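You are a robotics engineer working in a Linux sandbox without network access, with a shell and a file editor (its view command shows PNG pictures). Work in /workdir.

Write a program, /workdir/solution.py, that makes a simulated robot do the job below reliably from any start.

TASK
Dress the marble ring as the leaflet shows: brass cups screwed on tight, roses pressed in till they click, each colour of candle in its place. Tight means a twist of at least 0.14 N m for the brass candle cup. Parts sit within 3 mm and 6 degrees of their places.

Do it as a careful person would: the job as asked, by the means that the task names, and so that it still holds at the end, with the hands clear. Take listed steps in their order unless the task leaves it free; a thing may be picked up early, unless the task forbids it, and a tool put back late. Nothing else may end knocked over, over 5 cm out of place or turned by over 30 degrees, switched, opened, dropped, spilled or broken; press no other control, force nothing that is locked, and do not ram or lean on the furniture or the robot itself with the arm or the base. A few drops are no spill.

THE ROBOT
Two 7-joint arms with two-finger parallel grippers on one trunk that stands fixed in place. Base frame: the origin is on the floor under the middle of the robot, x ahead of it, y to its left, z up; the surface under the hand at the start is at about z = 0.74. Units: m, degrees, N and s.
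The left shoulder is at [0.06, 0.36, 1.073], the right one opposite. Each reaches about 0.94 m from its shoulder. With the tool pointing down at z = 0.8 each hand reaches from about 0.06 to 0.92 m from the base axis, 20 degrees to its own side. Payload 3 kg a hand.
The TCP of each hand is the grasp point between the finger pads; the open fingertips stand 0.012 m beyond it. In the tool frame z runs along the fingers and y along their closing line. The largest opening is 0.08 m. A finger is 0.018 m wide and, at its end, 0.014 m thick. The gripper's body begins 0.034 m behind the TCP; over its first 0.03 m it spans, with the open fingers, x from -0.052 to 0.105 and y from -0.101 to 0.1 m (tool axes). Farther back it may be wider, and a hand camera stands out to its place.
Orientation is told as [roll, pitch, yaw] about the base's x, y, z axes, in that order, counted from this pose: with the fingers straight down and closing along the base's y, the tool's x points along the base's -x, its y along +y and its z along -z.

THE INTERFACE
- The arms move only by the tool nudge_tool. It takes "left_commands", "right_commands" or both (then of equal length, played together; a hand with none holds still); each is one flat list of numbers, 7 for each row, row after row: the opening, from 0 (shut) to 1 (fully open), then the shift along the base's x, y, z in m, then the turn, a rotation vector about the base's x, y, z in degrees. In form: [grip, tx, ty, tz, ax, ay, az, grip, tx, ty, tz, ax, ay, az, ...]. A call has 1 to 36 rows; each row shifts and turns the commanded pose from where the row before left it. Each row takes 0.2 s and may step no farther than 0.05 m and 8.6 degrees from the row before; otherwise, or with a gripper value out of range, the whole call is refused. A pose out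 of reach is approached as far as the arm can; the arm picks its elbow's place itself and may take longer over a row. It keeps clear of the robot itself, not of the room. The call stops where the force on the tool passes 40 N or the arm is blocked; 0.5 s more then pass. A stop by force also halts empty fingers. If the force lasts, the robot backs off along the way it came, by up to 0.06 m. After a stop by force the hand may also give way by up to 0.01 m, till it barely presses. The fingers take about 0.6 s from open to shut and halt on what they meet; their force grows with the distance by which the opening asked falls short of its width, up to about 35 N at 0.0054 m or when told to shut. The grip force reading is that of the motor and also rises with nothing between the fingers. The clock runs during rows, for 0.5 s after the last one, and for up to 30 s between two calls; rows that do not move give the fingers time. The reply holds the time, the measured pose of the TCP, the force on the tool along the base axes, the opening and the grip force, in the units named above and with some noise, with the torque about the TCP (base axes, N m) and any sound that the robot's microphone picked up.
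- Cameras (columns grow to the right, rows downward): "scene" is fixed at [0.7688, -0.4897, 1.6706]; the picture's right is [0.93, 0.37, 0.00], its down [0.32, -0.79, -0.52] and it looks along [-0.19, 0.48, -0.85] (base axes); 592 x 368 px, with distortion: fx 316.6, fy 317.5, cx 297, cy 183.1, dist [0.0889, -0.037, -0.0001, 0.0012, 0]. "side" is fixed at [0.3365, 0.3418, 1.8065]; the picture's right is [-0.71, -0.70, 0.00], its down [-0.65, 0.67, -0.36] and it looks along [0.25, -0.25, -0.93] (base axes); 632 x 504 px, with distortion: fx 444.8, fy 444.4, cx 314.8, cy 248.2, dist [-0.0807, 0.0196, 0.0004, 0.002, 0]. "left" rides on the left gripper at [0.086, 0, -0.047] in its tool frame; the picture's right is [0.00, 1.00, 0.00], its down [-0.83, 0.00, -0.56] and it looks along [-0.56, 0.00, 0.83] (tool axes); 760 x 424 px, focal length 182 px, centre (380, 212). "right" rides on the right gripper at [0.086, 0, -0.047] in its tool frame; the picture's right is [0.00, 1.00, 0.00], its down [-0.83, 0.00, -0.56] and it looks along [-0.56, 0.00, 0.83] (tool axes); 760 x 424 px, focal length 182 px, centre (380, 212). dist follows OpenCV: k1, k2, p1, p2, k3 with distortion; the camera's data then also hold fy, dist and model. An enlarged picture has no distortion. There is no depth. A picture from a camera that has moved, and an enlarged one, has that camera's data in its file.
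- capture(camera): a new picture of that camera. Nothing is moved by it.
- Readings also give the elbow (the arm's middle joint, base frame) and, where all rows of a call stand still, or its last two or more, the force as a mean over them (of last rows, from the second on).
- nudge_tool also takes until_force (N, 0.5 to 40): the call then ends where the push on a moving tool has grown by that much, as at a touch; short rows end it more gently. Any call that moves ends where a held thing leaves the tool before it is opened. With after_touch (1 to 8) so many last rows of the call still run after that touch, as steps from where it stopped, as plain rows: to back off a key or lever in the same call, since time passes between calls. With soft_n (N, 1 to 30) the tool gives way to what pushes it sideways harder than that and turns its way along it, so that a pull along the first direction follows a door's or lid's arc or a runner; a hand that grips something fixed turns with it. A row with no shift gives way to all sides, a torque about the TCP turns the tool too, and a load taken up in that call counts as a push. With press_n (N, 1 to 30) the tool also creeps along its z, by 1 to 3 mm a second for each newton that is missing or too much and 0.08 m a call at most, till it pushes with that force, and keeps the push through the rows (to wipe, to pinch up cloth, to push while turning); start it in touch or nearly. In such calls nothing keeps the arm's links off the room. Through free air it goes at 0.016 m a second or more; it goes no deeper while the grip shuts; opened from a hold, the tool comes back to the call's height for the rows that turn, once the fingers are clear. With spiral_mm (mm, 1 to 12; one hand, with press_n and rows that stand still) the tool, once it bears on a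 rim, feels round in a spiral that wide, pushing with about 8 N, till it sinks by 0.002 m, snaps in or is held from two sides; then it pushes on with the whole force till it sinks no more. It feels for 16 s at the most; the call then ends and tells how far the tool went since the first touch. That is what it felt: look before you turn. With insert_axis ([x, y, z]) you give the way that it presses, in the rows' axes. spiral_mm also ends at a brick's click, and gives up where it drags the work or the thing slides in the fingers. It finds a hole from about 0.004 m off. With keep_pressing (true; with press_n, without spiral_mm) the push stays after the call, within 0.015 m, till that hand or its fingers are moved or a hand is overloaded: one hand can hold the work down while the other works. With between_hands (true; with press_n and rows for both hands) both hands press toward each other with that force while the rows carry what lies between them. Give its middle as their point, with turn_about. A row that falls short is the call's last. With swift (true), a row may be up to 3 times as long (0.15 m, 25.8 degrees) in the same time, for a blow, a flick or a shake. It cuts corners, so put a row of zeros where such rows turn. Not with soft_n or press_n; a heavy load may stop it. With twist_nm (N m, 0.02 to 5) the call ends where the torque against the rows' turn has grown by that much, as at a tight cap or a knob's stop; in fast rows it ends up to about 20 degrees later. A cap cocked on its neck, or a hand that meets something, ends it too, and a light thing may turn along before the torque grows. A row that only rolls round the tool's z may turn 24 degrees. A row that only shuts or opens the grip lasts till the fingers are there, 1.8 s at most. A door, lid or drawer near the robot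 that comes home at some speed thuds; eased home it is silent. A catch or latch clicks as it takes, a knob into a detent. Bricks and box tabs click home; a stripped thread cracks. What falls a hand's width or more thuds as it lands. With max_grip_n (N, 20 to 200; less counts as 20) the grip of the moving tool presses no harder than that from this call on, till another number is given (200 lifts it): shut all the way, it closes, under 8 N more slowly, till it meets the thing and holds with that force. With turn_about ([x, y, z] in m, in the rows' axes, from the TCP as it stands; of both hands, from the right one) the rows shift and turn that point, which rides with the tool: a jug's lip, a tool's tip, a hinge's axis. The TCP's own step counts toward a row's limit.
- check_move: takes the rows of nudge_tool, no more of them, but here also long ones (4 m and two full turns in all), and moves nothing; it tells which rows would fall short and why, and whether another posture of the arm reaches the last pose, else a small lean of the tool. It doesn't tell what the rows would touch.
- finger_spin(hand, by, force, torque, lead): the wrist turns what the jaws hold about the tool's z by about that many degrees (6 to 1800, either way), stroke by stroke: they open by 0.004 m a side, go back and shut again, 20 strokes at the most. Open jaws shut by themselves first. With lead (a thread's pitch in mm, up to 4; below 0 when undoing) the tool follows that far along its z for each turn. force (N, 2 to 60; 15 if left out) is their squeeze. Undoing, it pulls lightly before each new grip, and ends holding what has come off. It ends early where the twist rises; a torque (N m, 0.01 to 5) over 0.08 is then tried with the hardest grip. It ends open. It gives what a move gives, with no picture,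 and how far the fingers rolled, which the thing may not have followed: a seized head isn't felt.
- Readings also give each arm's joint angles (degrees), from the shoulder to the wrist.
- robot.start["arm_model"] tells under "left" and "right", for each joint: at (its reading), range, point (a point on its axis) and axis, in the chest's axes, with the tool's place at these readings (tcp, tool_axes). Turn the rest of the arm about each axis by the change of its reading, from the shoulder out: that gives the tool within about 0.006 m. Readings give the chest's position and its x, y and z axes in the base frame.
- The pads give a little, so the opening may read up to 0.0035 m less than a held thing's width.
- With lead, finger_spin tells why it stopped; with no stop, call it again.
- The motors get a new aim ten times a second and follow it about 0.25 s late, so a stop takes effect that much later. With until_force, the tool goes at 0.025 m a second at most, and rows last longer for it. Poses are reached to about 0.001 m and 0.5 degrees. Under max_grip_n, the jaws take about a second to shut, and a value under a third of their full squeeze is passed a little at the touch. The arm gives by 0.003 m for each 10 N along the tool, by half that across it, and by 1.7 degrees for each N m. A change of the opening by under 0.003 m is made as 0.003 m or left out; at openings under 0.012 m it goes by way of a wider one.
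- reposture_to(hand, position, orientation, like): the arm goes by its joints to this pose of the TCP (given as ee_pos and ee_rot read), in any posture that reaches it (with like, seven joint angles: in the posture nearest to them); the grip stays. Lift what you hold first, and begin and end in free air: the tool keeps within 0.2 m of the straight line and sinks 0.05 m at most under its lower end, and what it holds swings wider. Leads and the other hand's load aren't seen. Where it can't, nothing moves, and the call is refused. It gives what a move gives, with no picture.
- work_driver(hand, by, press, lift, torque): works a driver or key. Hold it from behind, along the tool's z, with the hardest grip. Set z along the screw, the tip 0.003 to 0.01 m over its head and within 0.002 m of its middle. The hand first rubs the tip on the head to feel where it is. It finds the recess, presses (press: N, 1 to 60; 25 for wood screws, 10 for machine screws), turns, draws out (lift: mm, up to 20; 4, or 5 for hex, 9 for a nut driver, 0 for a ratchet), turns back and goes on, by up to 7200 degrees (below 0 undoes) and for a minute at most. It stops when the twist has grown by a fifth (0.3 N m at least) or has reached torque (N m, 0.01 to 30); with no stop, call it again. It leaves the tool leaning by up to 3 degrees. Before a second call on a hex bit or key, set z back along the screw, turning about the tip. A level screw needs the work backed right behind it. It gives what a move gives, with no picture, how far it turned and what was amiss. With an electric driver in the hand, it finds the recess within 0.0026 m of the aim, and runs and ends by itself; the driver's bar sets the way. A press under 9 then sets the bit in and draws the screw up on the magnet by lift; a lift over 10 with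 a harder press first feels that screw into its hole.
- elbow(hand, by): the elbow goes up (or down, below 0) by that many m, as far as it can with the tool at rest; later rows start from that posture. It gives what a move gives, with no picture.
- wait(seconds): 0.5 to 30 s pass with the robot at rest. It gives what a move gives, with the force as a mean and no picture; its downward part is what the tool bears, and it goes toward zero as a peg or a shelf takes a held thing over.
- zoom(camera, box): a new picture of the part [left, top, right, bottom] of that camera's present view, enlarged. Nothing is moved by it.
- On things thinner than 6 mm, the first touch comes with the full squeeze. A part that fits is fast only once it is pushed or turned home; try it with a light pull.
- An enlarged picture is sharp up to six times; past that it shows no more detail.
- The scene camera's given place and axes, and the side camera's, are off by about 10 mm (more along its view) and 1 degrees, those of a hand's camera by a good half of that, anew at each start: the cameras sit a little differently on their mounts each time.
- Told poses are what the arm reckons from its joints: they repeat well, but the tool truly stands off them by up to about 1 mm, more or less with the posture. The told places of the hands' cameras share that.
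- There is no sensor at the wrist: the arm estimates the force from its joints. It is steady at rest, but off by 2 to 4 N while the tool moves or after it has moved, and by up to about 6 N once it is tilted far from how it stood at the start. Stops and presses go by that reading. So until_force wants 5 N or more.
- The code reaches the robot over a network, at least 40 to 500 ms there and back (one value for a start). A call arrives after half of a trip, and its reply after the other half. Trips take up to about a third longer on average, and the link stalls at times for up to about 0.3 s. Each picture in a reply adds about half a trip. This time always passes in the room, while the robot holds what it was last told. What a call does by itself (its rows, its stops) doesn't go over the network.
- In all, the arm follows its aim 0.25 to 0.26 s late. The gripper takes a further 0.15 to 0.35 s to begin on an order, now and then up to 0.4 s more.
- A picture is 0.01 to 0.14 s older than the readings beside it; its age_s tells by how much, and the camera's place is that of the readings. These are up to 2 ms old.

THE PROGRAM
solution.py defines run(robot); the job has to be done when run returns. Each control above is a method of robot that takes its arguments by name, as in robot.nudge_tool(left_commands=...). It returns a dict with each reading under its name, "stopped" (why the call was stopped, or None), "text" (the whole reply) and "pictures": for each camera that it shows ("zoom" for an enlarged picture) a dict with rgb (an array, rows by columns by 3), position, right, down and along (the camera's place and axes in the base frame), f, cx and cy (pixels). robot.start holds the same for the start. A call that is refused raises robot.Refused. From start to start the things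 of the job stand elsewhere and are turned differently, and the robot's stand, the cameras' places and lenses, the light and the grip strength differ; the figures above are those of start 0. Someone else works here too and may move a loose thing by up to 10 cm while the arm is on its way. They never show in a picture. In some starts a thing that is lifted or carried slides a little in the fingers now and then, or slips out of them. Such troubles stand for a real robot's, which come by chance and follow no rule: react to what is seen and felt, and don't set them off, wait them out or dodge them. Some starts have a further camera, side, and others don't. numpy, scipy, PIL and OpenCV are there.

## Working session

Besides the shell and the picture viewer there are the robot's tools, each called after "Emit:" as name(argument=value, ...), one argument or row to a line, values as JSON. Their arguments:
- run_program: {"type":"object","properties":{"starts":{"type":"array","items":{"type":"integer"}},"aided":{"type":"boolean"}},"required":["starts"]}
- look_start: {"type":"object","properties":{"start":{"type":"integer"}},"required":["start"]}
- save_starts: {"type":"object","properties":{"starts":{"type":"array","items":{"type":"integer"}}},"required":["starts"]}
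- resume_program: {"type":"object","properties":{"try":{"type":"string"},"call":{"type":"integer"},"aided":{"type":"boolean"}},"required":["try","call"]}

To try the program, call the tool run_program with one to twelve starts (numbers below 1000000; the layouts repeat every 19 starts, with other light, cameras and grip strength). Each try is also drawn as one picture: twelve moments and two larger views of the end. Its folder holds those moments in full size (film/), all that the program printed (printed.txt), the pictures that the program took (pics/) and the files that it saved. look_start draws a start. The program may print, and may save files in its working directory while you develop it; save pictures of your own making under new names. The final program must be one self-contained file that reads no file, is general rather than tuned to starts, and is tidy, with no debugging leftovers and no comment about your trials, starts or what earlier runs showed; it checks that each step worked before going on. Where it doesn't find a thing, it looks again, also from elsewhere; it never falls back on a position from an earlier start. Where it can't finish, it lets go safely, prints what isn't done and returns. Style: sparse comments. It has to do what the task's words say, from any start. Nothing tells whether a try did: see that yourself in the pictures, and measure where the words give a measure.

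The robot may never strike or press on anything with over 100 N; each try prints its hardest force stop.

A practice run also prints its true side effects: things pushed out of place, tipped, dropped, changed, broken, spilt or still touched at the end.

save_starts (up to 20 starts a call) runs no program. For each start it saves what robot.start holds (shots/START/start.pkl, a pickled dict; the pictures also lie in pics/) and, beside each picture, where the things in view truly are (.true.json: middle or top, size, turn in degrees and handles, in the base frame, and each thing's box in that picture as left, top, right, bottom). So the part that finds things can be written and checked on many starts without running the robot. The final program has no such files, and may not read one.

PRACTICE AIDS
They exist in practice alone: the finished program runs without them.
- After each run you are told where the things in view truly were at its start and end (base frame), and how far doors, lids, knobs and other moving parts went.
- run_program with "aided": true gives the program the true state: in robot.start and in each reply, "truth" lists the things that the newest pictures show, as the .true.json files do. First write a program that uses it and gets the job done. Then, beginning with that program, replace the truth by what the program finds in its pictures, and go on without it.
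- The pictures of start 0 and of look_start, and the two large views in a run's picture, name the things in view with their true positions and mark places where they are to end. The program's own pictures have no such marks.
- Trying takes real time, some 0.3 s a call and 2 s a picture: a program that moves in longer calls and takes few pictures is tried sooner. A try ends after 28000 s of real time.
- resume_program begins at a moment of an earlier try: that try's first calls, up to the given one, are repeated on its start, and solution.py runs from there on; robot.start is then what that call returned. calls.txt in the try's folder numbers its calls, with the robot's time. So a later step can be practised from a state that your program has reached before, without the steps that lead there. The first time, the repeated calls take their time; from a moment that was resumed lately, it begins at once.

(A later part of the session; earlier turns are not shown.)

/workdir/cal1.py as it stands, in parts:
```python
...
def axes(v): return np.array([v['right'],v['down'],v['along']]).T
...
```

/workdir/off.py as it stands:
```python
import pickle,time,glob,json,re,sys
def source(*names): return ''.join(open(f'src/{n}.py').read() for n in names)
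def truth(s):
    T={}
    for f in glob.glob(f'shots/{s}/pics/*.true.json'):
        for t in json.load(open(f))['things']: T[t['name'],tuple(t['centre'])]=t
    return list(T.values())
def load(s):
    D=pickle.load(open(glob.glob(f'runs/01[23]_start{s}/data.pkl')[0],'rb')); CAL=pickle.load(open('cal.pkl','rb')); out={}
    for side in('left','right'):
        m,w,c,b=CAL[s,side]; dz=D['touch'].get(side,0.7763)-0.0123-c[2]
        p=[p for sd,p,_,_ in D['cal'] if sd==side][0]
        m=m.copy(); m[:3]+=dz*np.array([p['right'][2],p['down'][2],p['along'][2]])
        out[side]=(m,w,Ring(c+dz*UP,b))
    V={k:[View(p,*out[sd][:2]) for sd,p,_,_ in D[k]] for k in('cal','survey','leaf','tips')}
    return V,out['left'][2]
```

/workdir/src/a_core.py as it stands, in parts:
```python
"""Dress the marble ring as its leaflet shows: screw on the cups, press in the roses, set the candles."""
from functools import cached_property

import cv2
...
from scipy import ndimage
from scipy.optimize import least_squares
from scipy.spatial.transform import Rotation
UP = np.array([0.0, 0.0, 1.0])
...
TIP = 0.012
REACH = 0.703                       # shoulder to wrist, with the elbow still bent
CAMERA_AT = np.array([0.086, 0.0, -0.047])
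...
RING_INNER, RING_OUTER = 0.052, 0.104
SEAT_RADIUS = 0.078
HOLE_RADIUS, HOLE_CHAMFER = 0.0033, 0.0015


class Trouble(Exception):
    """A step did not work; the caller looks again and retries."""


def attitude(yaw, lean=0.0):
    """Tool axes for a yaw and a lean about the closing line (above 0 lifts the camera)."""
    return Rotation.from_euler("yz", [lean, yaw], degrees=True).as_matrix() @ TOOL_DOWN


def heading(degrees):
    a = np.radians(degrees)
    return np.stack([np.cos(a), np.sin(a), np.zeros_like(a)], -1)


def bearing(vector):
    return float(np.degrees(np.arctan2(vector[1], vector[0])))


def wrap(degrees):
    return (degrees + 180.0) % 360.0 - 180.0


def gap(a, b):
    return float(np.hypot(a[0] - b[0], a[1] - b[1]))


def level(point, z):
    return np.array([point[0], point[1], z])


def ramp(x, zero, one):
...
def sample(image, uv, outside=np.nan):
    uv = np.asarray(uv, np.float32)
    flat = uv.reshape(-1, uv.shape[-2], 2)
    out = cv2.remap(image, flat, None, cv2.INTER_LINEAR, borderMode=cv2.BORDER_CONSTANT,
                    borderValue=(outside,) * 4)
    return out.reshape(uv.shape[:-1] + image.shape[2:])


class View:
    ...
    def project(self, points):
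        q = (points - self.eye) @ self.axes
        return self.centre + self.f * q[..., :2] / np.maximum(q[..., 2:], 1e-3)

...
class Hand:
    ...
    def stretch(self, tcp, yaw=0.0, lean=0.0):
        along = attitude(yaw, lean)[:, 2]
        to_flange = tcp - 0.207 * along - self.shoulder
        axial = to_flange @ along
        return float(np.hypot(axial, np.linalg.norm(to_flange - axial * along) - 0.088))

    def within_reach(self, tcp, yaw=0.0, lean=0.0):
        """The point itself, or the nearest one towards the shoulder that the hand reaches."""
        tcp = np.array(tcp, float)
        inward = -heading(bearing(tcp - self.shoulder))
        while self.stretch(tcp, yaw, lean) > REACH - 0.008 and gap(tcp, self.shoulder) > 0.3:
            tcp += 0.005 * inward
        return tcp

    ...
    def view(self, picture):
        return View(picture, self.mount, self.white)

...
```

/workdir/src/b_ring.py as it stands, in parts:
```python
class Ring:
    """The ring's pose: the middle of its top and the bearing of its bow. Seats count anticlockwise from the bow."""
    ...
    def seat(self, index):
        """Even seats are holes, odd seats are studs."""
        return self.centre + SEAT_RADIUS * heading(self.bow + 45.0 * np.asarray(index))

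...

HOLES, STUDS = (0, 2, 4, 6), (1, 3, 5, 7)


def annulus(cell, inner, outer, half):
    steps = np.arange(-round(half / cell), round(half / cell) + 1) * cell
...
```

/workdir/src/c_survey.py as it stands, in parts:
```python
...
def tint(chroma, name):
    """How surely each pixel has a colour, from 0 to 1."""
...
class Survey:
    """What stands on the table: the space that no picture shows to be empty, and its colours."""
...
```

View /workdir/v/a.png

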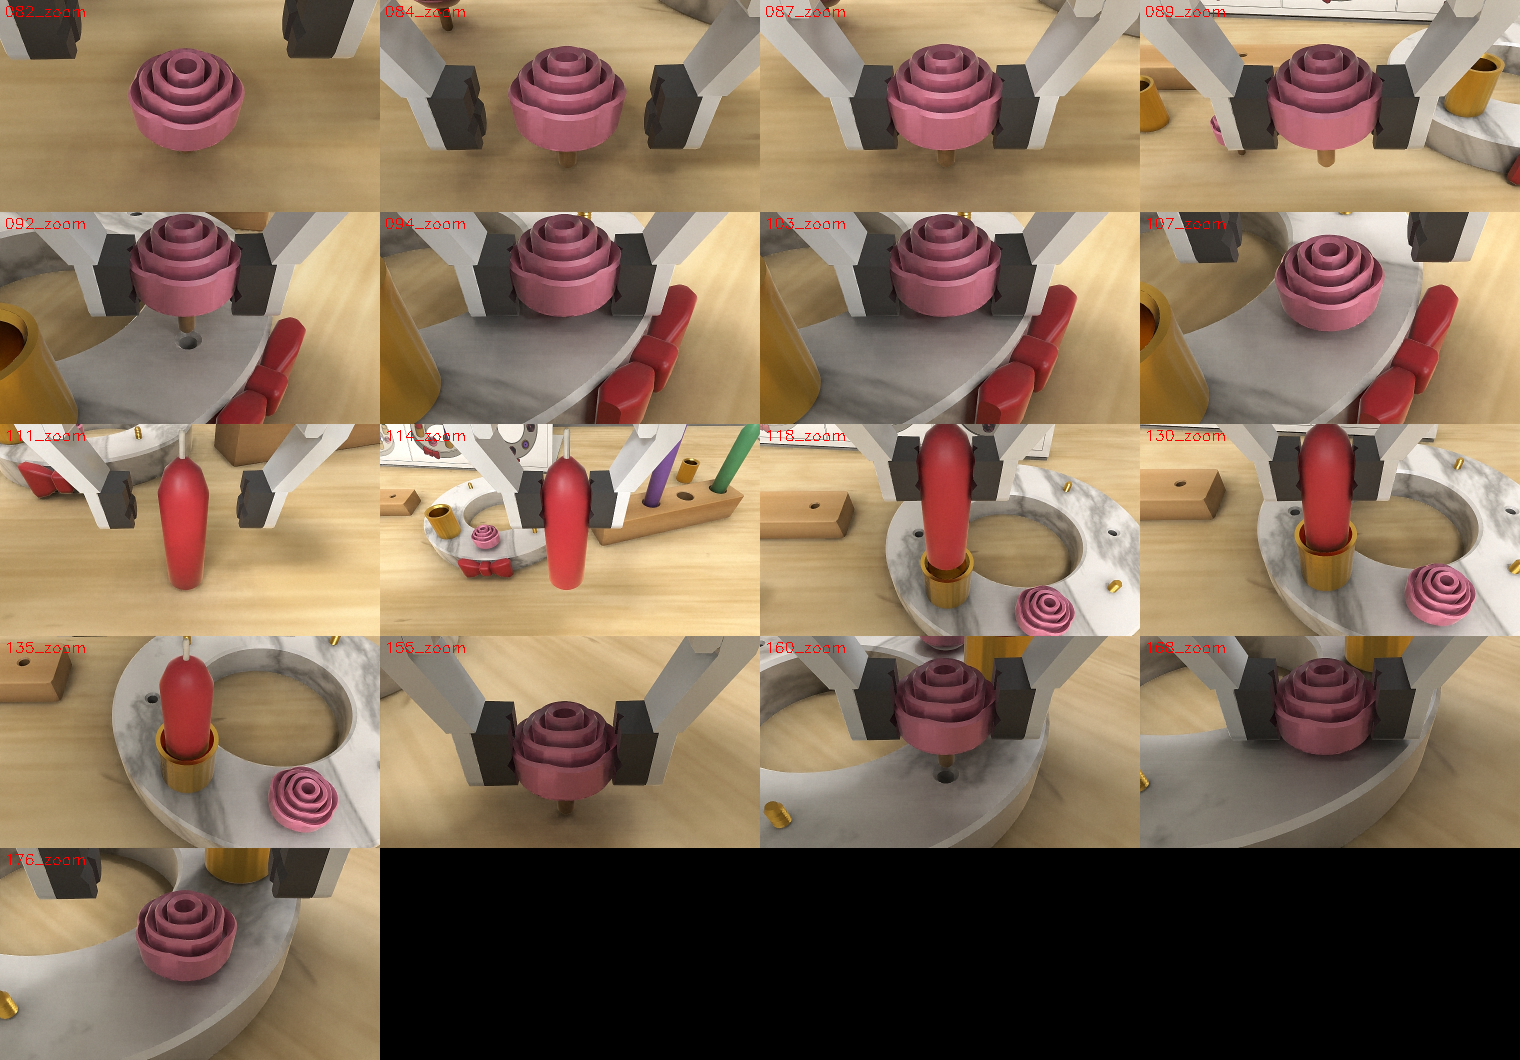

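```bash
cd /workdir; cat > t_reach.py <<'E'
exec(open('off.py').read()); exec(source('a_core','b_ring'))
import itertools
from types import SimpleNamespace as NS
for s in range(19):
    st=pickle.load(open(f'shots/{s}/start.pkl','rb')); T=truth(s); H=[Hand(NS(start=st),x) for x in('left','right')]
    rack=[t for t in T if t['name']=='rose rack'][0]; ring=Ring(np.array(rack['centre'])+[-0.04,-0.26,0.014],180)
    def cost(p,zp,i,zs): return min(max(h.stretch(level(p,zp)),h.stretch(level(ring.seat(i),zs))) for h in H)
    out=[]
    for n,seats,zp,zs in(('brass candle cup',STUDS,0.76,0.784),('pink wax rose',HOLES,0.767,0.779)):
        P=[t['centre'] for t in T if t['name']==n]
        out.append((len(P),round(min(max(cost(p,zp,i,zs) for p,i in zip(P,perm)) for perm in itertools.permutations(seats)),3)))
    for n,i in(('purple',1),('green',3),('yellow',5),('red',7)):
        t=[t for t in T if t['name']==n+' dinner candle'][0]; h=t['size'][2]
        out.append(round(cost(t['centre'],t['foot_top_z'][1]-0.026,i,0.776+h-0.026),3))
    print(s,ring.centre[:2].round(2),H[0].shoulder.round(3),out)
E
python t_reach.py
```

```text
0 [0.69 0.04] [0.06  0.36  1.073] [(4, 0.684), (4, 0.694), 0.583, 0.679, 0.687, 0.547]
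1 [0.59 0.04] [0.06  0.36  1.073] [(4, 0.622), (4, 0.605), 0.499, 0.591, 0.62, 0.571]
2 [0.69 0.04] [0.06  0.36  1.073] [(4, 0.711), (4, 0.694), 0.583, 0.679, 0.661, 0.547]
3 [ 0.59 -0.01] [0.06  0.36  1.073] [(4, 0.608), (4, 0.674), 0.475, 0.567, 0.624, 0.578]
4 [ 0.59 -0.01] [0.06  0.36  1.073] [(4, 0.653), (4, 0.62), 0.532, 0.567, 0.624, 0.538]
5 [0.59 0.09] [0.06  0.36  1.073] [(4, 0.614), (4, 0.634), 0.53, 0.618, 0.673, 0.607]
6 [ 0.59 -0.06] [0.06  0.36  1.073] [(4, 0.656), (4, 0.655), 0.49, 0.546, 0.597, 0.507]
7 [ 0.59 -0.06] [0.06  0.36  1.073] [(4, 0.604), (4, 0.596), 0.447, 0.546, 0.597, 0.545]
8 [0.59 0.04] [0.06  0.36  1.073] [(4, 0.639), (4, 0.605), 0.513, 0.591, 0.654, 0.571]
9 [0.64 0.09] [0.06  0.36  1.073] [(4, 0.646), (4, 0.654), 0.569, 0.66, 0.583, 0.481]
10 [ 0.59 -0.11] [0.06  0.36  1.073] [(4, 0.625), (4, 0.651), 0.469, 0.529, 0.572, 0.478]
11 [ 0.59 -0.06] [0.06  0.36  1.073] [(4, 0.602), (4, 0.607), 0.456, 0.546, 0.597, 0.555]
12 [ 0.64 -0.06] [0.06  0.36  1.073] [(4, 0.645), (4, 0.665), 0.492, 0.593, 0.64, 0.58]
13 [ 0.64 -0.06] [0.06  0.36  1.073] [(4, 0.645), (4, 0.641), 0.51, 0.593, 0.64, 0.547]
14 [ 0.64 -0.11] [0.06  0.36  1.073] [(4, 0.661), (4, 0.653), 0.541, 0.576, 0.617, 0.521]
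15 [0.69 0.04] [0.06  0.36  1.073] [(4, 0.756), (4, 0.694), 0.603, 0.679, 0.735, 0.646]
16 [ 0.69 -0.01] [0.06  0.36  1.073] [(4, 0.684), (4, 0.707), 0.563, 0.658, 0.708, 0.663]Traceback (most recent call last):
  File "/workdir/t_reach.py", line 6, in <module>
    rack=[t for t in T if t['name']=='rose rack'][0]; ring=Ring(np.array(rack['centre'])+[-0.04,-0.26,0.014],180)
         ~~~~~~~~~~~~~~~~~~~~~~~~~~~~~~~~~~~~~~~~^^^
IndexError: list index out of range
```

```bash
cd /workdir; cat > t_a.py <<'E'
exec(open('off.py').read()); exec(source('a_core','b_ring','c_survey'))
ims=[]
for s in(0,2,5,7):
    V,ring=load(s); S=Survey(V['survey'],ring)
    P=S.cells[:,:,:2]; ys=np.arange(-0.08,0.09,0.02)+ring.centre[1]
    foot=[]
    for y in ys:
        j=np.abs(P[0,:,1]-y).argmin(); i=np.nonzero((P[:,j,0]>ring.centre[0]+0.12)&(S.height[:,j]>0.1))[0][0]; foot.append(P[i,j,0]-0.1*np.tan(np.radians(22)))
    k,x0=np.polyfit(ys-ring.centre[1],foot,1); print(s,x0-ring.centre[0],np.degrees(k))
    right=np.array([-k,-1,0])/np.hypot(k,1); back=np.cross(UP,right); o=np.array([x0,ring.centre[1],ring.table])
    row=[]
    for v,lean in((V['leaf'][1],27),(V['leaf'][3],27)):
        up=np.cos(np.radians(lean))*UP+np.sin(np.radians(lean))*back
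        b,a=np.meshgrid(np.arange(0.16,-0.01,-0.0006),np.arange(-0.1,0.33,0.0006),indexing='ij')
        row.append(np.nan_to_num(sample(v.linear,v.project(o+a[...,None]*right+b[...,None]*up))).clip(0,255).astype(np.uint8)[...,::-1])
    ims.append(np.hstack(row))
cv2.imwrite('v/a.png',np.vstack(ims))
E
python t_a.py
```

```text
0 0.16412054477874216 -7.257457345367049
2 0.16672332638056553 3.4377252784566656
5 0.18517896868259887 2.1008495062977692
7 0.147117814737739 -1.7188512555793196
```

View /workdir/v/a.png

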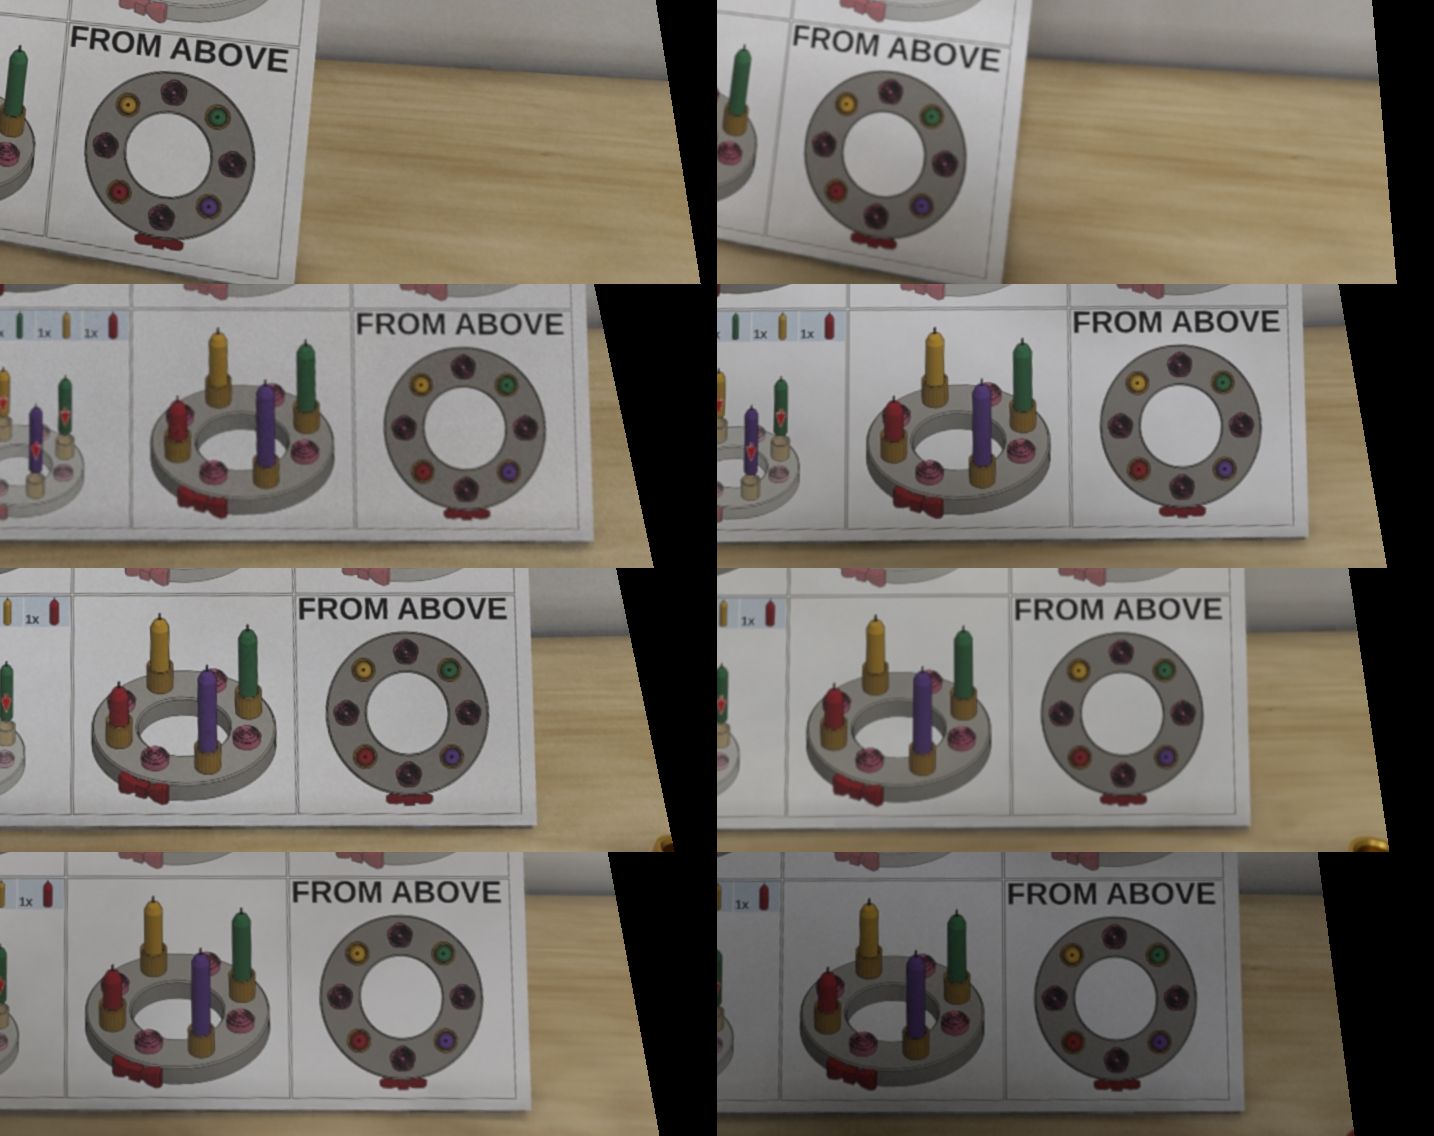

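```bash
cd /workdir; cat src/exp5.py | head -60; tail -c 1500 runs/009_start0/printed.txt; echo; grep -i -m3 "snap" runs/01[01]_start0/printed.txt | cut -c1-600; sed -n 28,50p runs/011_start0/calls.txt | cut -c1-200
```

```text
def run(robot):
    import sys
    sys.stdout=open('o.txt','w',buffering=1)
    L=Arm(robot,'left')
    def tr(n): print([(t['centre'],t['foot_top_z'],t['tilt']) for t in L.r['truth'] if n in t['name'] and np.hypot(*(np.array(t['centre'])-L.p)[:2])<0.05],[(t['centre'],t['yaw']) for t in L.r['truth'] if 'ring' in t['name']])
    ring=np.array([0.6885,0.0403,0.764]); log=[]
    L.move(L.cp+[0,0,0.04],show=False)
    hole=np.array([0.611,0.040,0.764])
    L.move(hole+[0,0,0.13],ori(-60),grip=0,show=False)
    L.move(hole+[0,0,0.045],show=False,hold=2)
    L.move(hole+[0,0,0.025],step=0.002,until_force=5); tr('rose')
    for k in range(10):
        L.move(L.cp-[0,0,0.0015],hold=3); tr('rose')
        if L.r['left_ft_force'][2]>22: break
    L.move(hole+[0,0,0.14],show=False); tr('rose')
    rose=np.array([0.615,0.26,0.767]); hole=ring+0.078*np.array([0,1,0])
    L.move(rose+[0,0,0.13],ori(-120),grip=0.65,show=False)
    L.move(rose+[0,0,0.03],hold=2,show=False)
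    L.move(rose,hold=2,step=0.015,show=False)
    L.move(grip=0); log.append(L.look(L.p,0.03)); tr('rose')
    L.move(rose+[0,0,0.13],hold=2,show=False)
    L.move(hole+[0,0,0.13],ori(-135),show=False)
    L.move(hole+[0,0,0.031],hold=2,step=0.02); log.append(L.look(L.p-[0,0,0.015],0.035)); tr('rose')
    L.move(hole+[0,0,0.0],step=0.002,until_force=5); tr('rose')
    for n in (6,10,14,18,22):
        L.rows([[0]*7]*10,press_n=n); tr('rose')
    log.append(L.look(L.p-[0,0,0.015],0.035))
    L.sync()
    for k in range(5):
        L.move(L.cp+[0,0,0.001],hold=3); tr('rose')
    L.move(grip=0.6); tr('rose'); L.move(L.cp+[0,0,0.03]); log.append(L.look(L.p-[0,0,0.035],0.035)); tr('rose')
    pickle.dump(log,open('log.pkl','wb'))

28 83.3 s nudge_tool
29 91.8 s finger_spin
30 93.7 s nudge_tool
31 102.2 s finger_spin
32 103.9 s nudge_tool
33 112.4 s finger_spin
34 114.4 s nudge_tool
35 122.6 s finger_spin
36 124.5 s nudge_tool
37 132.7 s finger_spin
38 134.6 s nudge_tool
39 149.1 s finger_spin
40 150.4 s nudge_tool
41 164.0 s finger_spin
42 164.9 s nudge_tool
43 178.5 s finger_spin
44 179.4 s nudge_tool
45 181.2 s nudge_tool
46 182.1 s nudge_tool
47 183.0 s nudge_tool
48 183.8 s nudge_tool
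49 184.7 s nudge_tool
50 185.6 s nudge_tool
```

```bash
cd /workdir; cat src/base0.py | head -70; cat src/exp4.py | head -40
```

```text
import numpy as np, cv2, pickle
from scipy.spatial.transform import Rotation as Rot
DOWN=np.diag([-1.,1.,-1.])
def ori(yaw=0,pitch=0):
    return Rot.from_euler('yz',[pitch,yaw],degrees=True).as_matrix()@DOWN
class Arm:
    def __init__(s,robot,side):
        s.robot=robot; s.side=side; s.r=robot.start; s.grip=min(1.0,s.r[side+'_opening']/0.08)
        s.sync()
    @property
    def p(s): return np.array(s.r[s.side+'_ee_pos'])
    @property
    def R(s): return Rot.from_euler('xyz',s.r[s.side+'_ee_rot'],degrees=True).as_matrix()@DOWN
    def sync(s): s.cp,s.cR=s.p,s.R
    def rows(s,rows,show=True,**kw):
        s.r=s.robot.nudge_tool(**{s.side+'_commands':[float(x) for r in rows for x in r]},**kw)
        if show: s.show()
        return s.r
    def show(s,tag=''):
        r=s.r;h=s.side
        extra=[l for l in r['text'].split('\n') if not l.startswith(('time_s','left','right','chest'))]
        print(tag,'t',r['time_s'],r[h+'_ee_pos'],r[h+'_ee_rot'],'F',r[h+'_ft_force'],'T',r[h+'_torque'],'o',r[h+'_opening'],r[h+'_grasp_force'],r['stopped'],extra)
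    def move(s,p=None,R=None,grip=None,step=0.04,hold=0,show=True,**kw):
        p=s.cp if p is None else np.array(p,float); R=s.cR if R is None else R
        if grip is not None: s.grip=grip
        d=p-s.cp; rv=Rot.from_matrix(R@s.cR.T).as_rotvec(degrees=True)
        n=int(max(np.ceil(np.linalg.norm(d)/step),np.ceil(np.linalg.norm(rv)/8),1))
        s.rows([[s.grip,*(d/n),*(rv/n)]]*n+[[s.grip,0,0,0,0,0,0]]*hold,show=show,**kw)
        s.cp,s.cR=p,R
        if s.r['stopped']: s.sync()
        return s.r
    def cam(s):
        R=s.R; c=s.p+R@[0.086,0,-0.047]
        return c,R@[0,1,0],R@[-0.827,0,-0.562],R@[-0.562,0,0.827]
    def look(s,pts,margin=0.0):
        c,r,d,a=s.cam(); q=np.atleast_2d(pts)-c
        u=380+182.5*q@r/(q@a); v=212+182.5*q@d/(q@a); m=182.5*margin/(q@a)
        box=[max(0,(u-m).min()),max(0,(v-m).min()),min(760,(u+m).max()),min(424,(v+m).max())]
        z=s.robot.zoom(camera=s.side,box=[int(round(x)) for x in box])
        v=dict(z['pictures']['zoom']); v.update(side=s.side,p=s.p,R=s.R,q=s.r[s.side+'_joint angles'],keys=list(z.keys()),opening=s.r[s.side+'_opening'])
        return v
    def capture(s):
        z=s.robot.capture(camera=s.side)
        v=dict(z['pictures'][s.side]); v.update(side=s.side,p=s.p,R=s.R,q=s.r[s.side+'_joint angles'],keys=list(z.keys()),opening=s.r[s.side+'_opening'])
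        return v
def things(robot,name): return [np.array(t['centre']) for t in robot.start['truth'] if name in t['name']]
def run(robot):
    import sys
    sys.stdout=open('o.txt','w',buffering=1)
    L=Arm(robot,'left')
    def tr(n): print([(t['centre'],t['foot_top_z'],t['tilt']) for t in L.r['truth'] if n in t['name'] and np.hypot(*(np.array(t['centre'])-L.p)[:2])<0.05],[(t['centre'],t['yaw']) for t in L.r['truth'] if 'ring' in t['name']])
    L.move(grip=0.65,show=False); L.move(L.cp+[0,0,0.08],ori(),show=False)
    ring=np.array([0.6893,0.0405,0.764])
    rose=np.array([0.502,0.197,0.761])
    hole=ring+0.078*np.array([-1,0,0])
    log=[]
    L.move(rose+[0,0,0.10],ori(),grip=0.65,show=False)
    L.move(rose+[0,0,0.03],hold=2); log.append(L.look(rose,0.03))
    L.move(rose,hold=2,step=0.015); log.append(L.look(L.p,0.03))
    L.move(grip=0); log.append(L.look(L.p,0.03)); tr('rose')
    L.move(rose+[0,0,0.08],hold=2); log.append(L.look(L.p,0.03)); tr('rose')
    L.move(hole+[0,0,0.07],ori(-60))
    L.move(hole+[0,0,0.025],hold=2,step=0.01); log.append(L.look(L.p-[0,0,0.015],0.035)); tr('rose')
    L.move(hole+[0,0,0.0],step=0.002,until_force=6); log.append(L.look(L.p-[0,0,0.015],0.035)); tr('rose')
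    for k in range(7):
        L.move(L.cp-[0,0,0.0012],hold=3); tr('rose')
        if L.r['left_ft_force'][2]>25: break
    log.append(L.look(L.p-[0,0,0.015],0.035))
    L.move(grip=0.6); tr('rose'); L.move(L.cp+[0,0,0.03]); log.append(L.look(L.p-[0,0,0.035],0.035)); tr('rose')
    L.move(L.cp+[0,0,0.08],ori(),show=False)
    c=np.array([0.488,-0.057,0.79]); cup=np.array([0.634,0.096,0.794])
    L.move(c+[0,0,0.08],show=False)
    L.move(c,hold=2); log.append(L.look(L.p-[0,0,0.015],0.05))
    L.move(grip=0); tr('red'); L.move(c+[0,0,0.1]); log.append(L.look(L.p-[0,0,0.015],0.05))
    L.move(cup+[0,0,0.08],show=False); L.move(cup+[0,0,0.055],hold=2); log.append(L.look(L.p-[0,0,0.03],0.05)); tr('red')
    L.move(cup+[0,0,0.02],step=0.002,until_force=6); tr('red')
    for k in range(9):
        L.move(L.cp-[0,0,0.0012],hold=3); tr('red')
        if L.r['left_ft_force'][2]>20: break
    log.append(L.look(L.p-[0,0,0.03],0.05))
    L.move(grip=0.6); tr('red'); L.move(L.cp+[0,0,0.05]); log.append(L.look(cup,0.05)); tr('red')
    pickle.dump(log,open('log.pkl','wb'))
```

```bash
cd /workdir; cat src/exp3.py | head -40; cut -c1-420 runs/009_start0/o.txt | head -24; grep -i snap runs/011_start0/o.txt | cut -c1-300
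```

```text
def run(robot):
    L=Arm(robot,'left'); L.grip=0
    out=open('o.txt','w')
    def st(tag):
        c=[t for t in L.r['truth'] if 'cup' in t['name'] and abs(t['centre'][1]-0.095)<0.02]
        g=[t for t in L.r['truth'] if 'ring' in t['name']]
        r=L.r
        print(tag,r['time_s'],r['left_ee_pos'],r['left_ee_rot'][2],'F',r['left_ft_force'],'Tz',r['left_torque'][2],r['left_opening'],(r['stopped'] or '')[:60],[(t['yaw'],t['foot_top_z'][0],t['tilt']) for t in c],[(t['centre'][:2],t['yaw']) for t in g],[l for l in r['text'].split('\n') if 'sound' in l or 'hear' in l],file=out,flush=True)
    def back(y):
        L.sync(); cur=L.r['left_ee_rot'][2]; d=y-cur
        if cur>100: d+=360
        n=int(abs(d)//20+1)
        L.rows([[0.58,0,0,0,0,0,d/n]]*n,show=False)
    for y,by in [(None,60),(40,90),(-100,90),(-30,120),(0,150),(60,60),(20,100),(20,100),(20,100),(20,100),(20,100),(20,100),(20,100)]:
        if y is not None: back(y)
        L.r=robot.finger_spin(hand='left',by=by,force=20,torque=0.25,lead=1.0); st(f"from {y} by {by} {L.r['fingers rolled']} {L.r['strokes']} j7 {L.r['left_joint angles'][6]}")
        if L.r['stopped']: break
    for k in range(2):
        back(20)
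        L.r=robot.finger_spin(hand='left',by=60,force=20,torque=0.25,lead=1.0); st(f"again {L.r['fingers rolled']} {L.r['strokes']}")
    back(20)
    L.rows([[0,0,0,0,0,0,0]],show=False); st('  shut')
    for k in range(10):
        L.rows([[0,0,0,0,0,0,-2]],show=False); st('step')
from None by 60 60.0 1 j7 -23.2 29.6 [0.6343, 0.0954, 0.7876] -60.0 F [0.0, -0.3, 0.3] Tz 0.07 0.0457  [(113.0, 0.767, 0)] [([0.683, 0.04], -90.0)] []
from 40 by 90 90.0 2 j7 -14.9 39.7 [0.6345, 0.0952, 0.7871] -50.1 F [-0.7, -0.1, -0.5] Tz -0.12 0.0457  [(23.0, 0.767, 0)] [([0.683, 0.04], -90.0)] []
from -100 by 90 90.0 2 j7 -140.1 49.5 [0.634, 0.0952, 0.7873] 169.9 F [-0.4, -0.1, 0.1] Tz 0.05 0.0457  [(-67.0, 0.766, 0)] [([0.683, 0.04], -90.0)] []
from -30 by 120 120.0 2 j7 -104.1 60.8 [0.6341, 0.0953, 0.7867] -149.9 F [0.4, -0.2, 0.4] Tz 0.08 0.0457  [(173.0, 0.766, 0)] [([0.683, 0.04], -90.0)] []
from 0 by 150 150.0 2 j7 -104.1 72.0 [0.6341, 0.0951, 0.7873] -150.0 F [-0.9, 0.0, 0.6] Tz 0.1 0.0457  [(23.0, 0.766, 0)] [([0.683, 0.04], -90.0)] []
from 60 by 60 60.0 1 j7 26.2 82.2 [0.6335, 0.0955, 0.7874] 0.0 F [-0.6, -1.0, 0.1] Tz -0.06 0.0457  [(-37.0, 0.766, 0)] [([0.683, 0.04], -90.0)] []
from 20 by 100 100.0 2 j7 -42.9 91.8 [0.6337, 0.0958, 0.7872] -80.1 F [0.1, -0.2, -1.1] Tz -0.01 0.0457  [(-137.0, 0.765, 0)] [([0.683, 0.04], -90.0)] []
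from 20 by 100 100.0 2 j7 -42.5 102.2 [0.6339, 0.0954, 0.7866] -79.7 F [-0.8, 0.1, 0.0] Tz 0.07 0.0457  [(123.0, 0.765, 0)] [([0.683, 0.04], -90.0)] []
from 20 by 100 100.0 2 j7 -42.9 112.4 [0.6338, 0.0957, 0.7861] -80.2 F [0.2, -1.4, -0.5] Tz 0.09 0.0457  [(23.0, 0.765, 0)] [([0.683, 0.04], -90.0)] []
from 20 by 100 100.0 2 j7 -42.9 122.6 [0.6338, 0.0957, 0.7859] -80.0 F [-1.0, -0.9, -0.5] Tz 0.06 0.0457  [(-77.0, 0.764, 0)] [([0.683, 0.04], -90.0)] []
from 20 by 100 100.0 2 j7 -43.0 132.7 [0.6338, 0.0955, 0.7861] -80.0 F [-1.5, -0.1, -0.3] Tz -0.11 0.0457  [(-177.0, 0.764, 0)] [([0.683, 0.04], -90.0)] []
from 20 by 100 17.0 2 j7 25.0 149.1 [0.6339, 0.0959, 0.7866] -1.4 F [0.1, 0.1, -0.1] Tz -0.22 0.0457 the twist at the wrist rose to the torque asked for [(177.0, 0.764, 0)] [([0.683, 0.04], -90.0)] []
again 2.0 2 164.0 [0.6339, 0.096, 0.7867] 10.5 F [-0.4, -0.5, -0.2] Tz -0.06 0.0457 the twist at the wrist rose to the torque asked for [(174.0, 0.764, 0)] [([0.683, 0.04], -90.0)] []
again 2.0 2 178.5 [0.6344, 0.0963, 0.7867] 13.6 F [-1.0, -0.2, -0.6] Tz 0.02 0.0468 the twist at the wrist rose to the torque asked for [(174.0, 0.764, 0)] [([0.683, 0.041], -90.0)] []
  shut 181.2 [0.6345, 0.0963, 0.7864] 19.9 F [-0.4, -0.2, -0.9] Tz -0.02 0.0295  [(174.0, 0.764, 0)] [([0.683, 0.041], -90.0)] []
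step 182.1 [0.6346, 0.0963, 0.7864] 18.8 F [-0.7, -1.4, -1.2] Tz 0.4 0.0295  [(173.0, 0.764, 0)] [([0.683, 0.041], -90.0)] []
step 183.0 [0.635, 0.0964, 0.7864] 16.6 F [1.7, -0.9, -0.7] Tz 0.25 0.0295  [(173.0, 0.764, 0)] [([0.683, 0.041], -90.0)] []
step 183.8 [0.6345, 0.0962, 0.7864] 14.7 F [1.4, -0.3, -0.4] Tz 0.47 0.0295  [(173.0, 0.764, 0)] [([0.683, 0.041], -90.0)] []
step 184.7 [0.6341, 0.0961, 0.7864] 12.9 F [-0.3, 0.3, -1.0] Tz 0.48 0.0295  [(173.0, 0.764, 0)] [([0.683, 0.041], -90.0)] []
step 185.6 [0.6345, 0.0962, 0.7865] 11.1 F [0.4, -1.2, -0.6] Tz 0.51 0.0295  [(173.0, 0.764, 0)] [([0.683, 0.041], -90.0)] []
step 186.5 [0.634, 0.0961, 0.7865] 8.9 F [-1.3, -0.7, -0.2] Tz 0.57 0.0295  [(173.0, 0.764, 0)] [([0.683, 0.041], -90.0)] []
step 187.4 [0.6344, 0.0961, 0.7865] 6.9 F [0.8, -0.1, -0.5] Tz 0.49 0.0295  [(173.0, 0.764, 0)] [([0.683, 0.041], -90.0)] []
step 188.4 [0.634, 0.096, 0.7867] 4.6 F [-2.9, 0.0, -0.5] Tz 0.31 0.0295  [(173.0, 0.764, 0)] [([0.683, 0.041], -90.0)] []
step 189.2 [0.6344, 0.0961, 0.7867] 2.7 F [-1.1, -0.2, 0.8] Tz 0.42 0.0295  [(173.0, 0.764, 0)] [([0.683, 0.041], -90.0)] []
 t 273.4 [0.6117, 0.0396, 0.7976] [0.0, 0.4, -59.8] F [-5.2, 3.2, 16.5] T [0.21, 0.34, 0.04] o 0.0 24.0 None ['heard: snap']
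 t 304.7 [0.6888, 0.1187, 0.7786] [0.1, 0.1, -135.2] F [-9.2, 2.8, 18.1] T [0.07, -0.05, -0.05] o 0.0292 35.3 None ['heard: snap']
```

```bash
cd /workdir; cat > src/d_shapes.py <<'E'


class Pose:
    """A part's foot and axis. The lowest buried metres of it are out of sight."""

    def __init__(self, kind, foot, axis=UP, buried=0.0):
        self.kind, self.foot, self.axis, self.buried = kind, np.array(foot, float), np.array(axis, float), buried

    def at(self, height):
        return self.foot + height * self.axis

    def moved(self, shift, turn=(0.0, 0.0, 0.0)):
        """Shifted, and turned about the place where it is gripped."""
        axis = Rotation.from_rotvec(turn).apply(self.axis)
        return Pose(self.kind, self.at(self.kind.grip) + shift - self.kind.grip * axis, axis, self.buried)

    def surface(self):
        side = np.cross(self.axis, UP if abs(self.axis[2]) < 0.5 else heading(0.0))
        side /= np.linalg.norm(side)
        circle = heading(np.arange(0.0, 360.0, 10.0))[:, :2] @ np.array([side, np.cross(self.axis, side)])
        return np.concatenate([self.at(max(height, self.buried)) + radius * circle
                               for height, radius in self.kind.profile])

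    def outline(self, view, count=90):
        """Points of the part that lie on its outline in a view, and the outline's normals in the picture."""
        points = self.surface()
        uv = view.project(points)
        corners = cv2.convexHull(uv.astype(np.float32), returnPoints=False)[:, 0]
        loop = np.append(corners, corners[0])
        edges = np.diff(uv[loop], axis=0)
        lengths = np.hypot(*edges.T)
        reached = np.append(0.0, np.cumsum(lengths))
        stations = np.linspace(0.0, reached[-1], count, endpoint=False)
        rim = np.stack([np.interp(stations, reached, coordinate) for coordinate in points[loop].T], -1)
        edge = np.searchsorted(reached, stations, "right") - 1
        normals = edges[edge, ::-1] * [1.0, -1.0] / lengths[edge, None]
        return rim, normals * np.sign(np.sum(normals * (view.project(rim) - uv.mean(0))))


def fit_outline(view, pose, freedoms, search):
    """The pose that puts a part's outline on its colour's edge, and the share of the outline that fits.

    Each freedom is a likely shift and turn (six numbers); the first two shifts are searched through.
    """
    freedoms = np.array(freedoms, float)
    mask = tint(view.chroma, pose.kind.tint).astype(np.float32)
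    scale = view.scale(pose.at(pose.kind.grip))
    rim, normals = pose.outline(view)
    steps = np.arange(-search, search + 1e-6, 0.001)
    grid = np.stack(np.meshgrid(steps, steps), -1).reshape(-1, 2) / np.linalg.norm(freedoms[:2, :3], axis=1)
    uv = view.project(rim + (grid @ freedoms[:2, :3])[:, None])
    soft = cv2.GaussianBlur(mask, (0, 0), 0.0007 * scale)
    step = 0.0012 * scale * normals
    contrast = (sample(soft, uv - step, 0.0) - sample(soft, uv + step, 0.0)).mean(1)
    state = np.zeros(len(freedoms))
    state[:2] = grid[(contrast - 0.003 * np.sum(grid ** 2, 1)).argmax()]
    for reach in (0.003, 0.002, 0.0015):
        now = pose.moved(*np.split(state @ freedoms, 2))
        rim, normals = now.outline(view)
        offsets = np.linspace(-reach, reach, 41)
        uv = view.project(rim)
        profile = sample(mask, uv[:, None] + scale * offsets[:, None] * normals[:, None], 0.0)
        sharp = (profile[:, :8].mean(1) > 0.6) & (profile[:, -8:].mean(1) < 0.3)
        if sharp.sum() < 10:
            return now, 0.0
        edge = offsets[np.cumsum(profile - 0.5, axis=1).argmax(1)]
        pivot, before = now.at(pose.kind.grip), state

        def residuals(x):
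            shift, turn = np.split((x - before) @ freedoms, 2)
            moved = rim + shift + np.cross(turn, rim - pivot)
            errors = np.sum((view.project(moved) - uv) * normals, axis=1) / scale - edge
            return np.append(errors[sharp] / 0.0004, x)

        fit = least_squares(residuals, state, loss="soft_l1")
        state = fit.x
    return pose.moved(*np.split(state @ freedoms, 2)), np.sum(np.abs(fit.fun[:sharp.sum()]) < 2.0) / len(rim)


ON_THE_LEVEL = ([0.005, 0, 0, 0, 0, 0], [0, 0.005, 0, 0, 0, 0])


def in_the_grip(axes):
    """The ways that a part can slide and swivel between the pads."""
    x, y, z = axes.T
    none = np.zeros(3)
    return ([*0.001 * x, *none], [*0.003 * z, *none], [*0.0003 * y, *none], [*none, *0.03 * y], [*none, *0.01 * x])


def read_leaflet(view, foot):
    """Each candle colour's seat, from the leaflet's plan: four dots in a square, and the bow beside them."""
    cell = 0.0006
    across, up = np.meshgrid(np.arange(-0.4, 0.3, cell), np.arange(0.0, 0.3, cell))
    slope = np.cos(LEAFLET_LEAN) * UP + np.sin(LEAFLET_LEAN) * heading(0.0)
    sheet = sample(view.chroma, view.project(foot + across[..., None] * heading(-90.0) + up[..., None] * slope), 0.0)

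    def spots(name):
        contours, _ = cv2.findContours(np.uint8(tint(sheet, name) > 0.5), cv2.RETR_EXTERNAL, cv2.CHAIN_APPROX_NONE)
        boxes = [cv2.minAreaRect(contour) for contour in contours if 40 < cv2.contourArea(contour) < 900]
        return [(complex(*middle), max(size) / min(size)) for middle, size, _ in boxes]

    dots = [[at for at, aspect in spots(candle.tint) if aspect < 1.7] for candle in CANDLES]
    bows = [at for at, aspect in spots("red") if aspect > 2.0]
    for *square, bow in itertools.product(*dots, bows):
        middle = sum(square) / 4
        if abs(bow - middle) * cell < 0.02:
            continue
        spokes = (np.array(square) - middle) / (bow - middle)
        seats = np.round(np.angle(spokes) / (np.pi / 4)).astype(int) % 8
        drawn = SEAT_RADIUS / (RING_OUTER + 0.007) * np.exp(1j * np.pi / 4 * seats)
        if sorted(seats) == list(STUDS) and np.abs(spokes - drawn).max() < 0.14:
            return dict(zip(CANDLES, seats.tolist()))
    return None
E
python - <<'E'
s=open('/workdir/src/a_core.py').read()
s=s.replace("from functools import cached_property\n","import itertools\nfrom functools import cached_property\nfrom typing import NamedTuple\n")
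s=s.replace("import least_squares","import least_squares, linear_sum_assignment")
s=s.replace("REACH = 0.703                       # shoulder to wrist, with the elbow still bent","REACH = 0.712                       # shoulder to wrist, with the elbow still bent")
s=s.replace("> REACH - 0.008 and","> REACH - 0.017 and")
s=s.replace('''HOLE_RADIUS, HOLE_CHAMFER = 0.0033, 0.0015
''','''HOLE_RADIUS, HOLE_CHAMFER = 0.0033, 0.0015
HOLES, STUDS = (0, 2, 4, 6), (1, 3, 5, 7)
BLOCK_HEIGHT, BLOCK_FLOOR = 0.034, 0.010
LEAFLET_LEAN = np.radians(27.0)


class Kind(NamedTuple):
    """A round part. Heights count from its foot; entry and rest are the foot's heights over the ring's top."""
    name: str
    tint: str
    profile: tuple                  # (height, radius) of its coloured body
    height: float
    grip: float
    entry: float = 0.0
    rest: float = 0.0

    @property
    def width(self):
        return 2 * max(radius for _, radius in self.profile)


def candle(name, tint, height):
    profile = ((0.0, 0.0102), (height - 0.018, 0.0102), (height - 0.008, 0.003))
    return Kind(name + " candle", tint, profile, height, height - 0.026, 0.030, 0.012)


STUD = Kind("stud", "gold", ((0.0, 0.003), (0.008, 0.003)), 0.008, 0.004)
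CUP = Kind("cup", "gold", ((0.0, 0.015), (0.030, 0.015)), 0.030, 0.020, 0.008, 0.003)
ROSE = Kind("rose", "pink", ((0.015, 0.0145), (0.025, 0.015), (0.0315, 0.008), (0.034, 0.004)), 0.034, 0.027,
            0.0, -0.011)
CANDLES = (candle("purple", "purple", 0.133), candle("green", "green", 0.113), candle("yellow", "gold", 0.093),
           candle("red", "red", 0.073))
''')
open('/workdir/src/a_core.py','w').write(s)
s=open('/workdir/src/b_ring.py').read()
s=s.replace("HOLES, STUDS = (0, 2, 4, 6), (1, 3, 5, 7)\n\n\n","")
open('/workdir/src/b_ring.py','w').write(s)
E
cat > t_leaf.py <<'E'
exec(open('off.py').read()); exec(source('a_core','b_ring','c_survey','d_shapes'))
for s in range(10):
    V,ring=load(s); t=time.time()
    o=[read_leaflet(v,level(ring.centre+[0.19,0,0],ring.table)) for v in V['leaf']]
    print(s,[x and list(x.values()) for x in o],round(time.time()-t,1))
    e=[]
    for v in V['cal']:
        for i in STUDS:
            p,q=fit_outline(v,Pose(STUD,ring.seat(i)),ON_THE_LEVEL,0.005); e.append([*((p.foot-ring.seat(i))[:2]*1000),q])
    e=np.array(e); print('   studs',np.percentile(np.hypot(e[:20,0],e[:20,1]),[50,90,100]).round(2),np.percentile(e[:,2],[0,10,50]).round(2))
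E
python t_leaf.py
```

```text
0 [None, None, None, None] 0.3
   studs [1.   2.34 2.68] [0.26 0.31 0.46]
1 [None, None, None, None] 0.2
   studs [1.47 3.52 3.65] [0.   0.25 0.44]
2 [None, None, None, None] 0.2
   studs [1.34 2.24 3.55] [0.22 0.32 0.42]
3 [None, [1, 3, 5, 7], None, [1, 3, 5, 7]] 0.2
   studs [1.4  2.96 3.32] [0.   0.29 0.44]
4 [None, [1, 3, 5, 7], None, [1, 3, 5, 7]] 0.2
   studs [1.29 3.16 3.58] [0.   0.25 0.37]
5 [None, [1, 3, 5, 7], None, [1, 3, 5, 7]] 0.2
   studs [0.88 2.31 2.7 ] [0.   0.27 0.43]
6 [None, None, None, None] 0.2
   studs [0.99 2.44 2.91] [0.   0.3  0.48]
7 [None, None, None, None] 0.2
   studs [1.19 2.77 3.41] [0.23 0.32 0.43]
8 [None, [1, 3, 5, 7], None, [1, 3, 5, 7]] 0.2
   studs [1.02 1.69 2.6 ] [0.   0.34 0.51]
9 [None, [1, 3, 5, 7], None, [1, 3, 5, 7]] 0.2
   studs [1.1  2.1  3.05] [0.16 0.32 0.42]
```

```bash
cd /workdir; cat > t_a.py <<'E'
exec(open('off.py').read()); exec(source('a_core','b_ring','c_survey','d_shapes'))
ims=[]
for s in(0,1,7):
    V,ring=load(s); v=V['leaf'][3]; foot=level(ring.centre+[0.19,0,0],ring.table)
    across, up = np.meshgrid(np.arange(-0.2, 0.25, 0.0006), np.arange(-0.02, 0.13, 0.0006))
    slope = np.cos(LEAFLET_LEAN) * UP + np.sin(LEAFLET_LEAN) * heading(0.0)
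    sheet = sample(v.chroma, v.project(foot + across[..., None] * heading(-90.0) + up[..., None] * slope), 0.0)
    pal=np.array([[0,200,255],[200,100,255],[0,0,255],[0,200,0],[255,0,120]])
    c=np.uint8(np.clip(np.dstack([tint(sheet,n) for n in TINTS])@pal,0,255))[::-1]
    row=[]
    for v in V['cal'][:3]:
        r=[];r2=[]
        for i in STUDS[:2]:
            p,q=fit_outline(v,Pose(STUD,ring.seat(i)),ON_THE_LEVEL,0.005)
            u=v.project(ring.seat(i)+0.004*UP).round(); cut=lambda im:cv2.resize(cv2.getRectSubPix(im,(31,31),tuple(map(float,u))),None,fx=4,fy=4,interpolation=cv2.INTER_NEAREST)
            a=cut(v.rgb[...,::-1].copy()); b=cut(np.dstack([np.uint8(255*tint(v.chroma,'gold'))]*3))
            for w in v.project(Pose(STUD,ring.seat(i)).outline(v)[0]): cv2.circle(b,tuple(((w-u+15.5)*4).astype(int).tolist()),0,(0,0,255))
            row.append(np.vstack([a,b]))
    row=np.hstack(row); ims.append(np.hstack([c[:248],row]))
cv2.imwrite('v/a.png',np.vstack(ims))
E
python t_a.py
```

```text
(no output)
```

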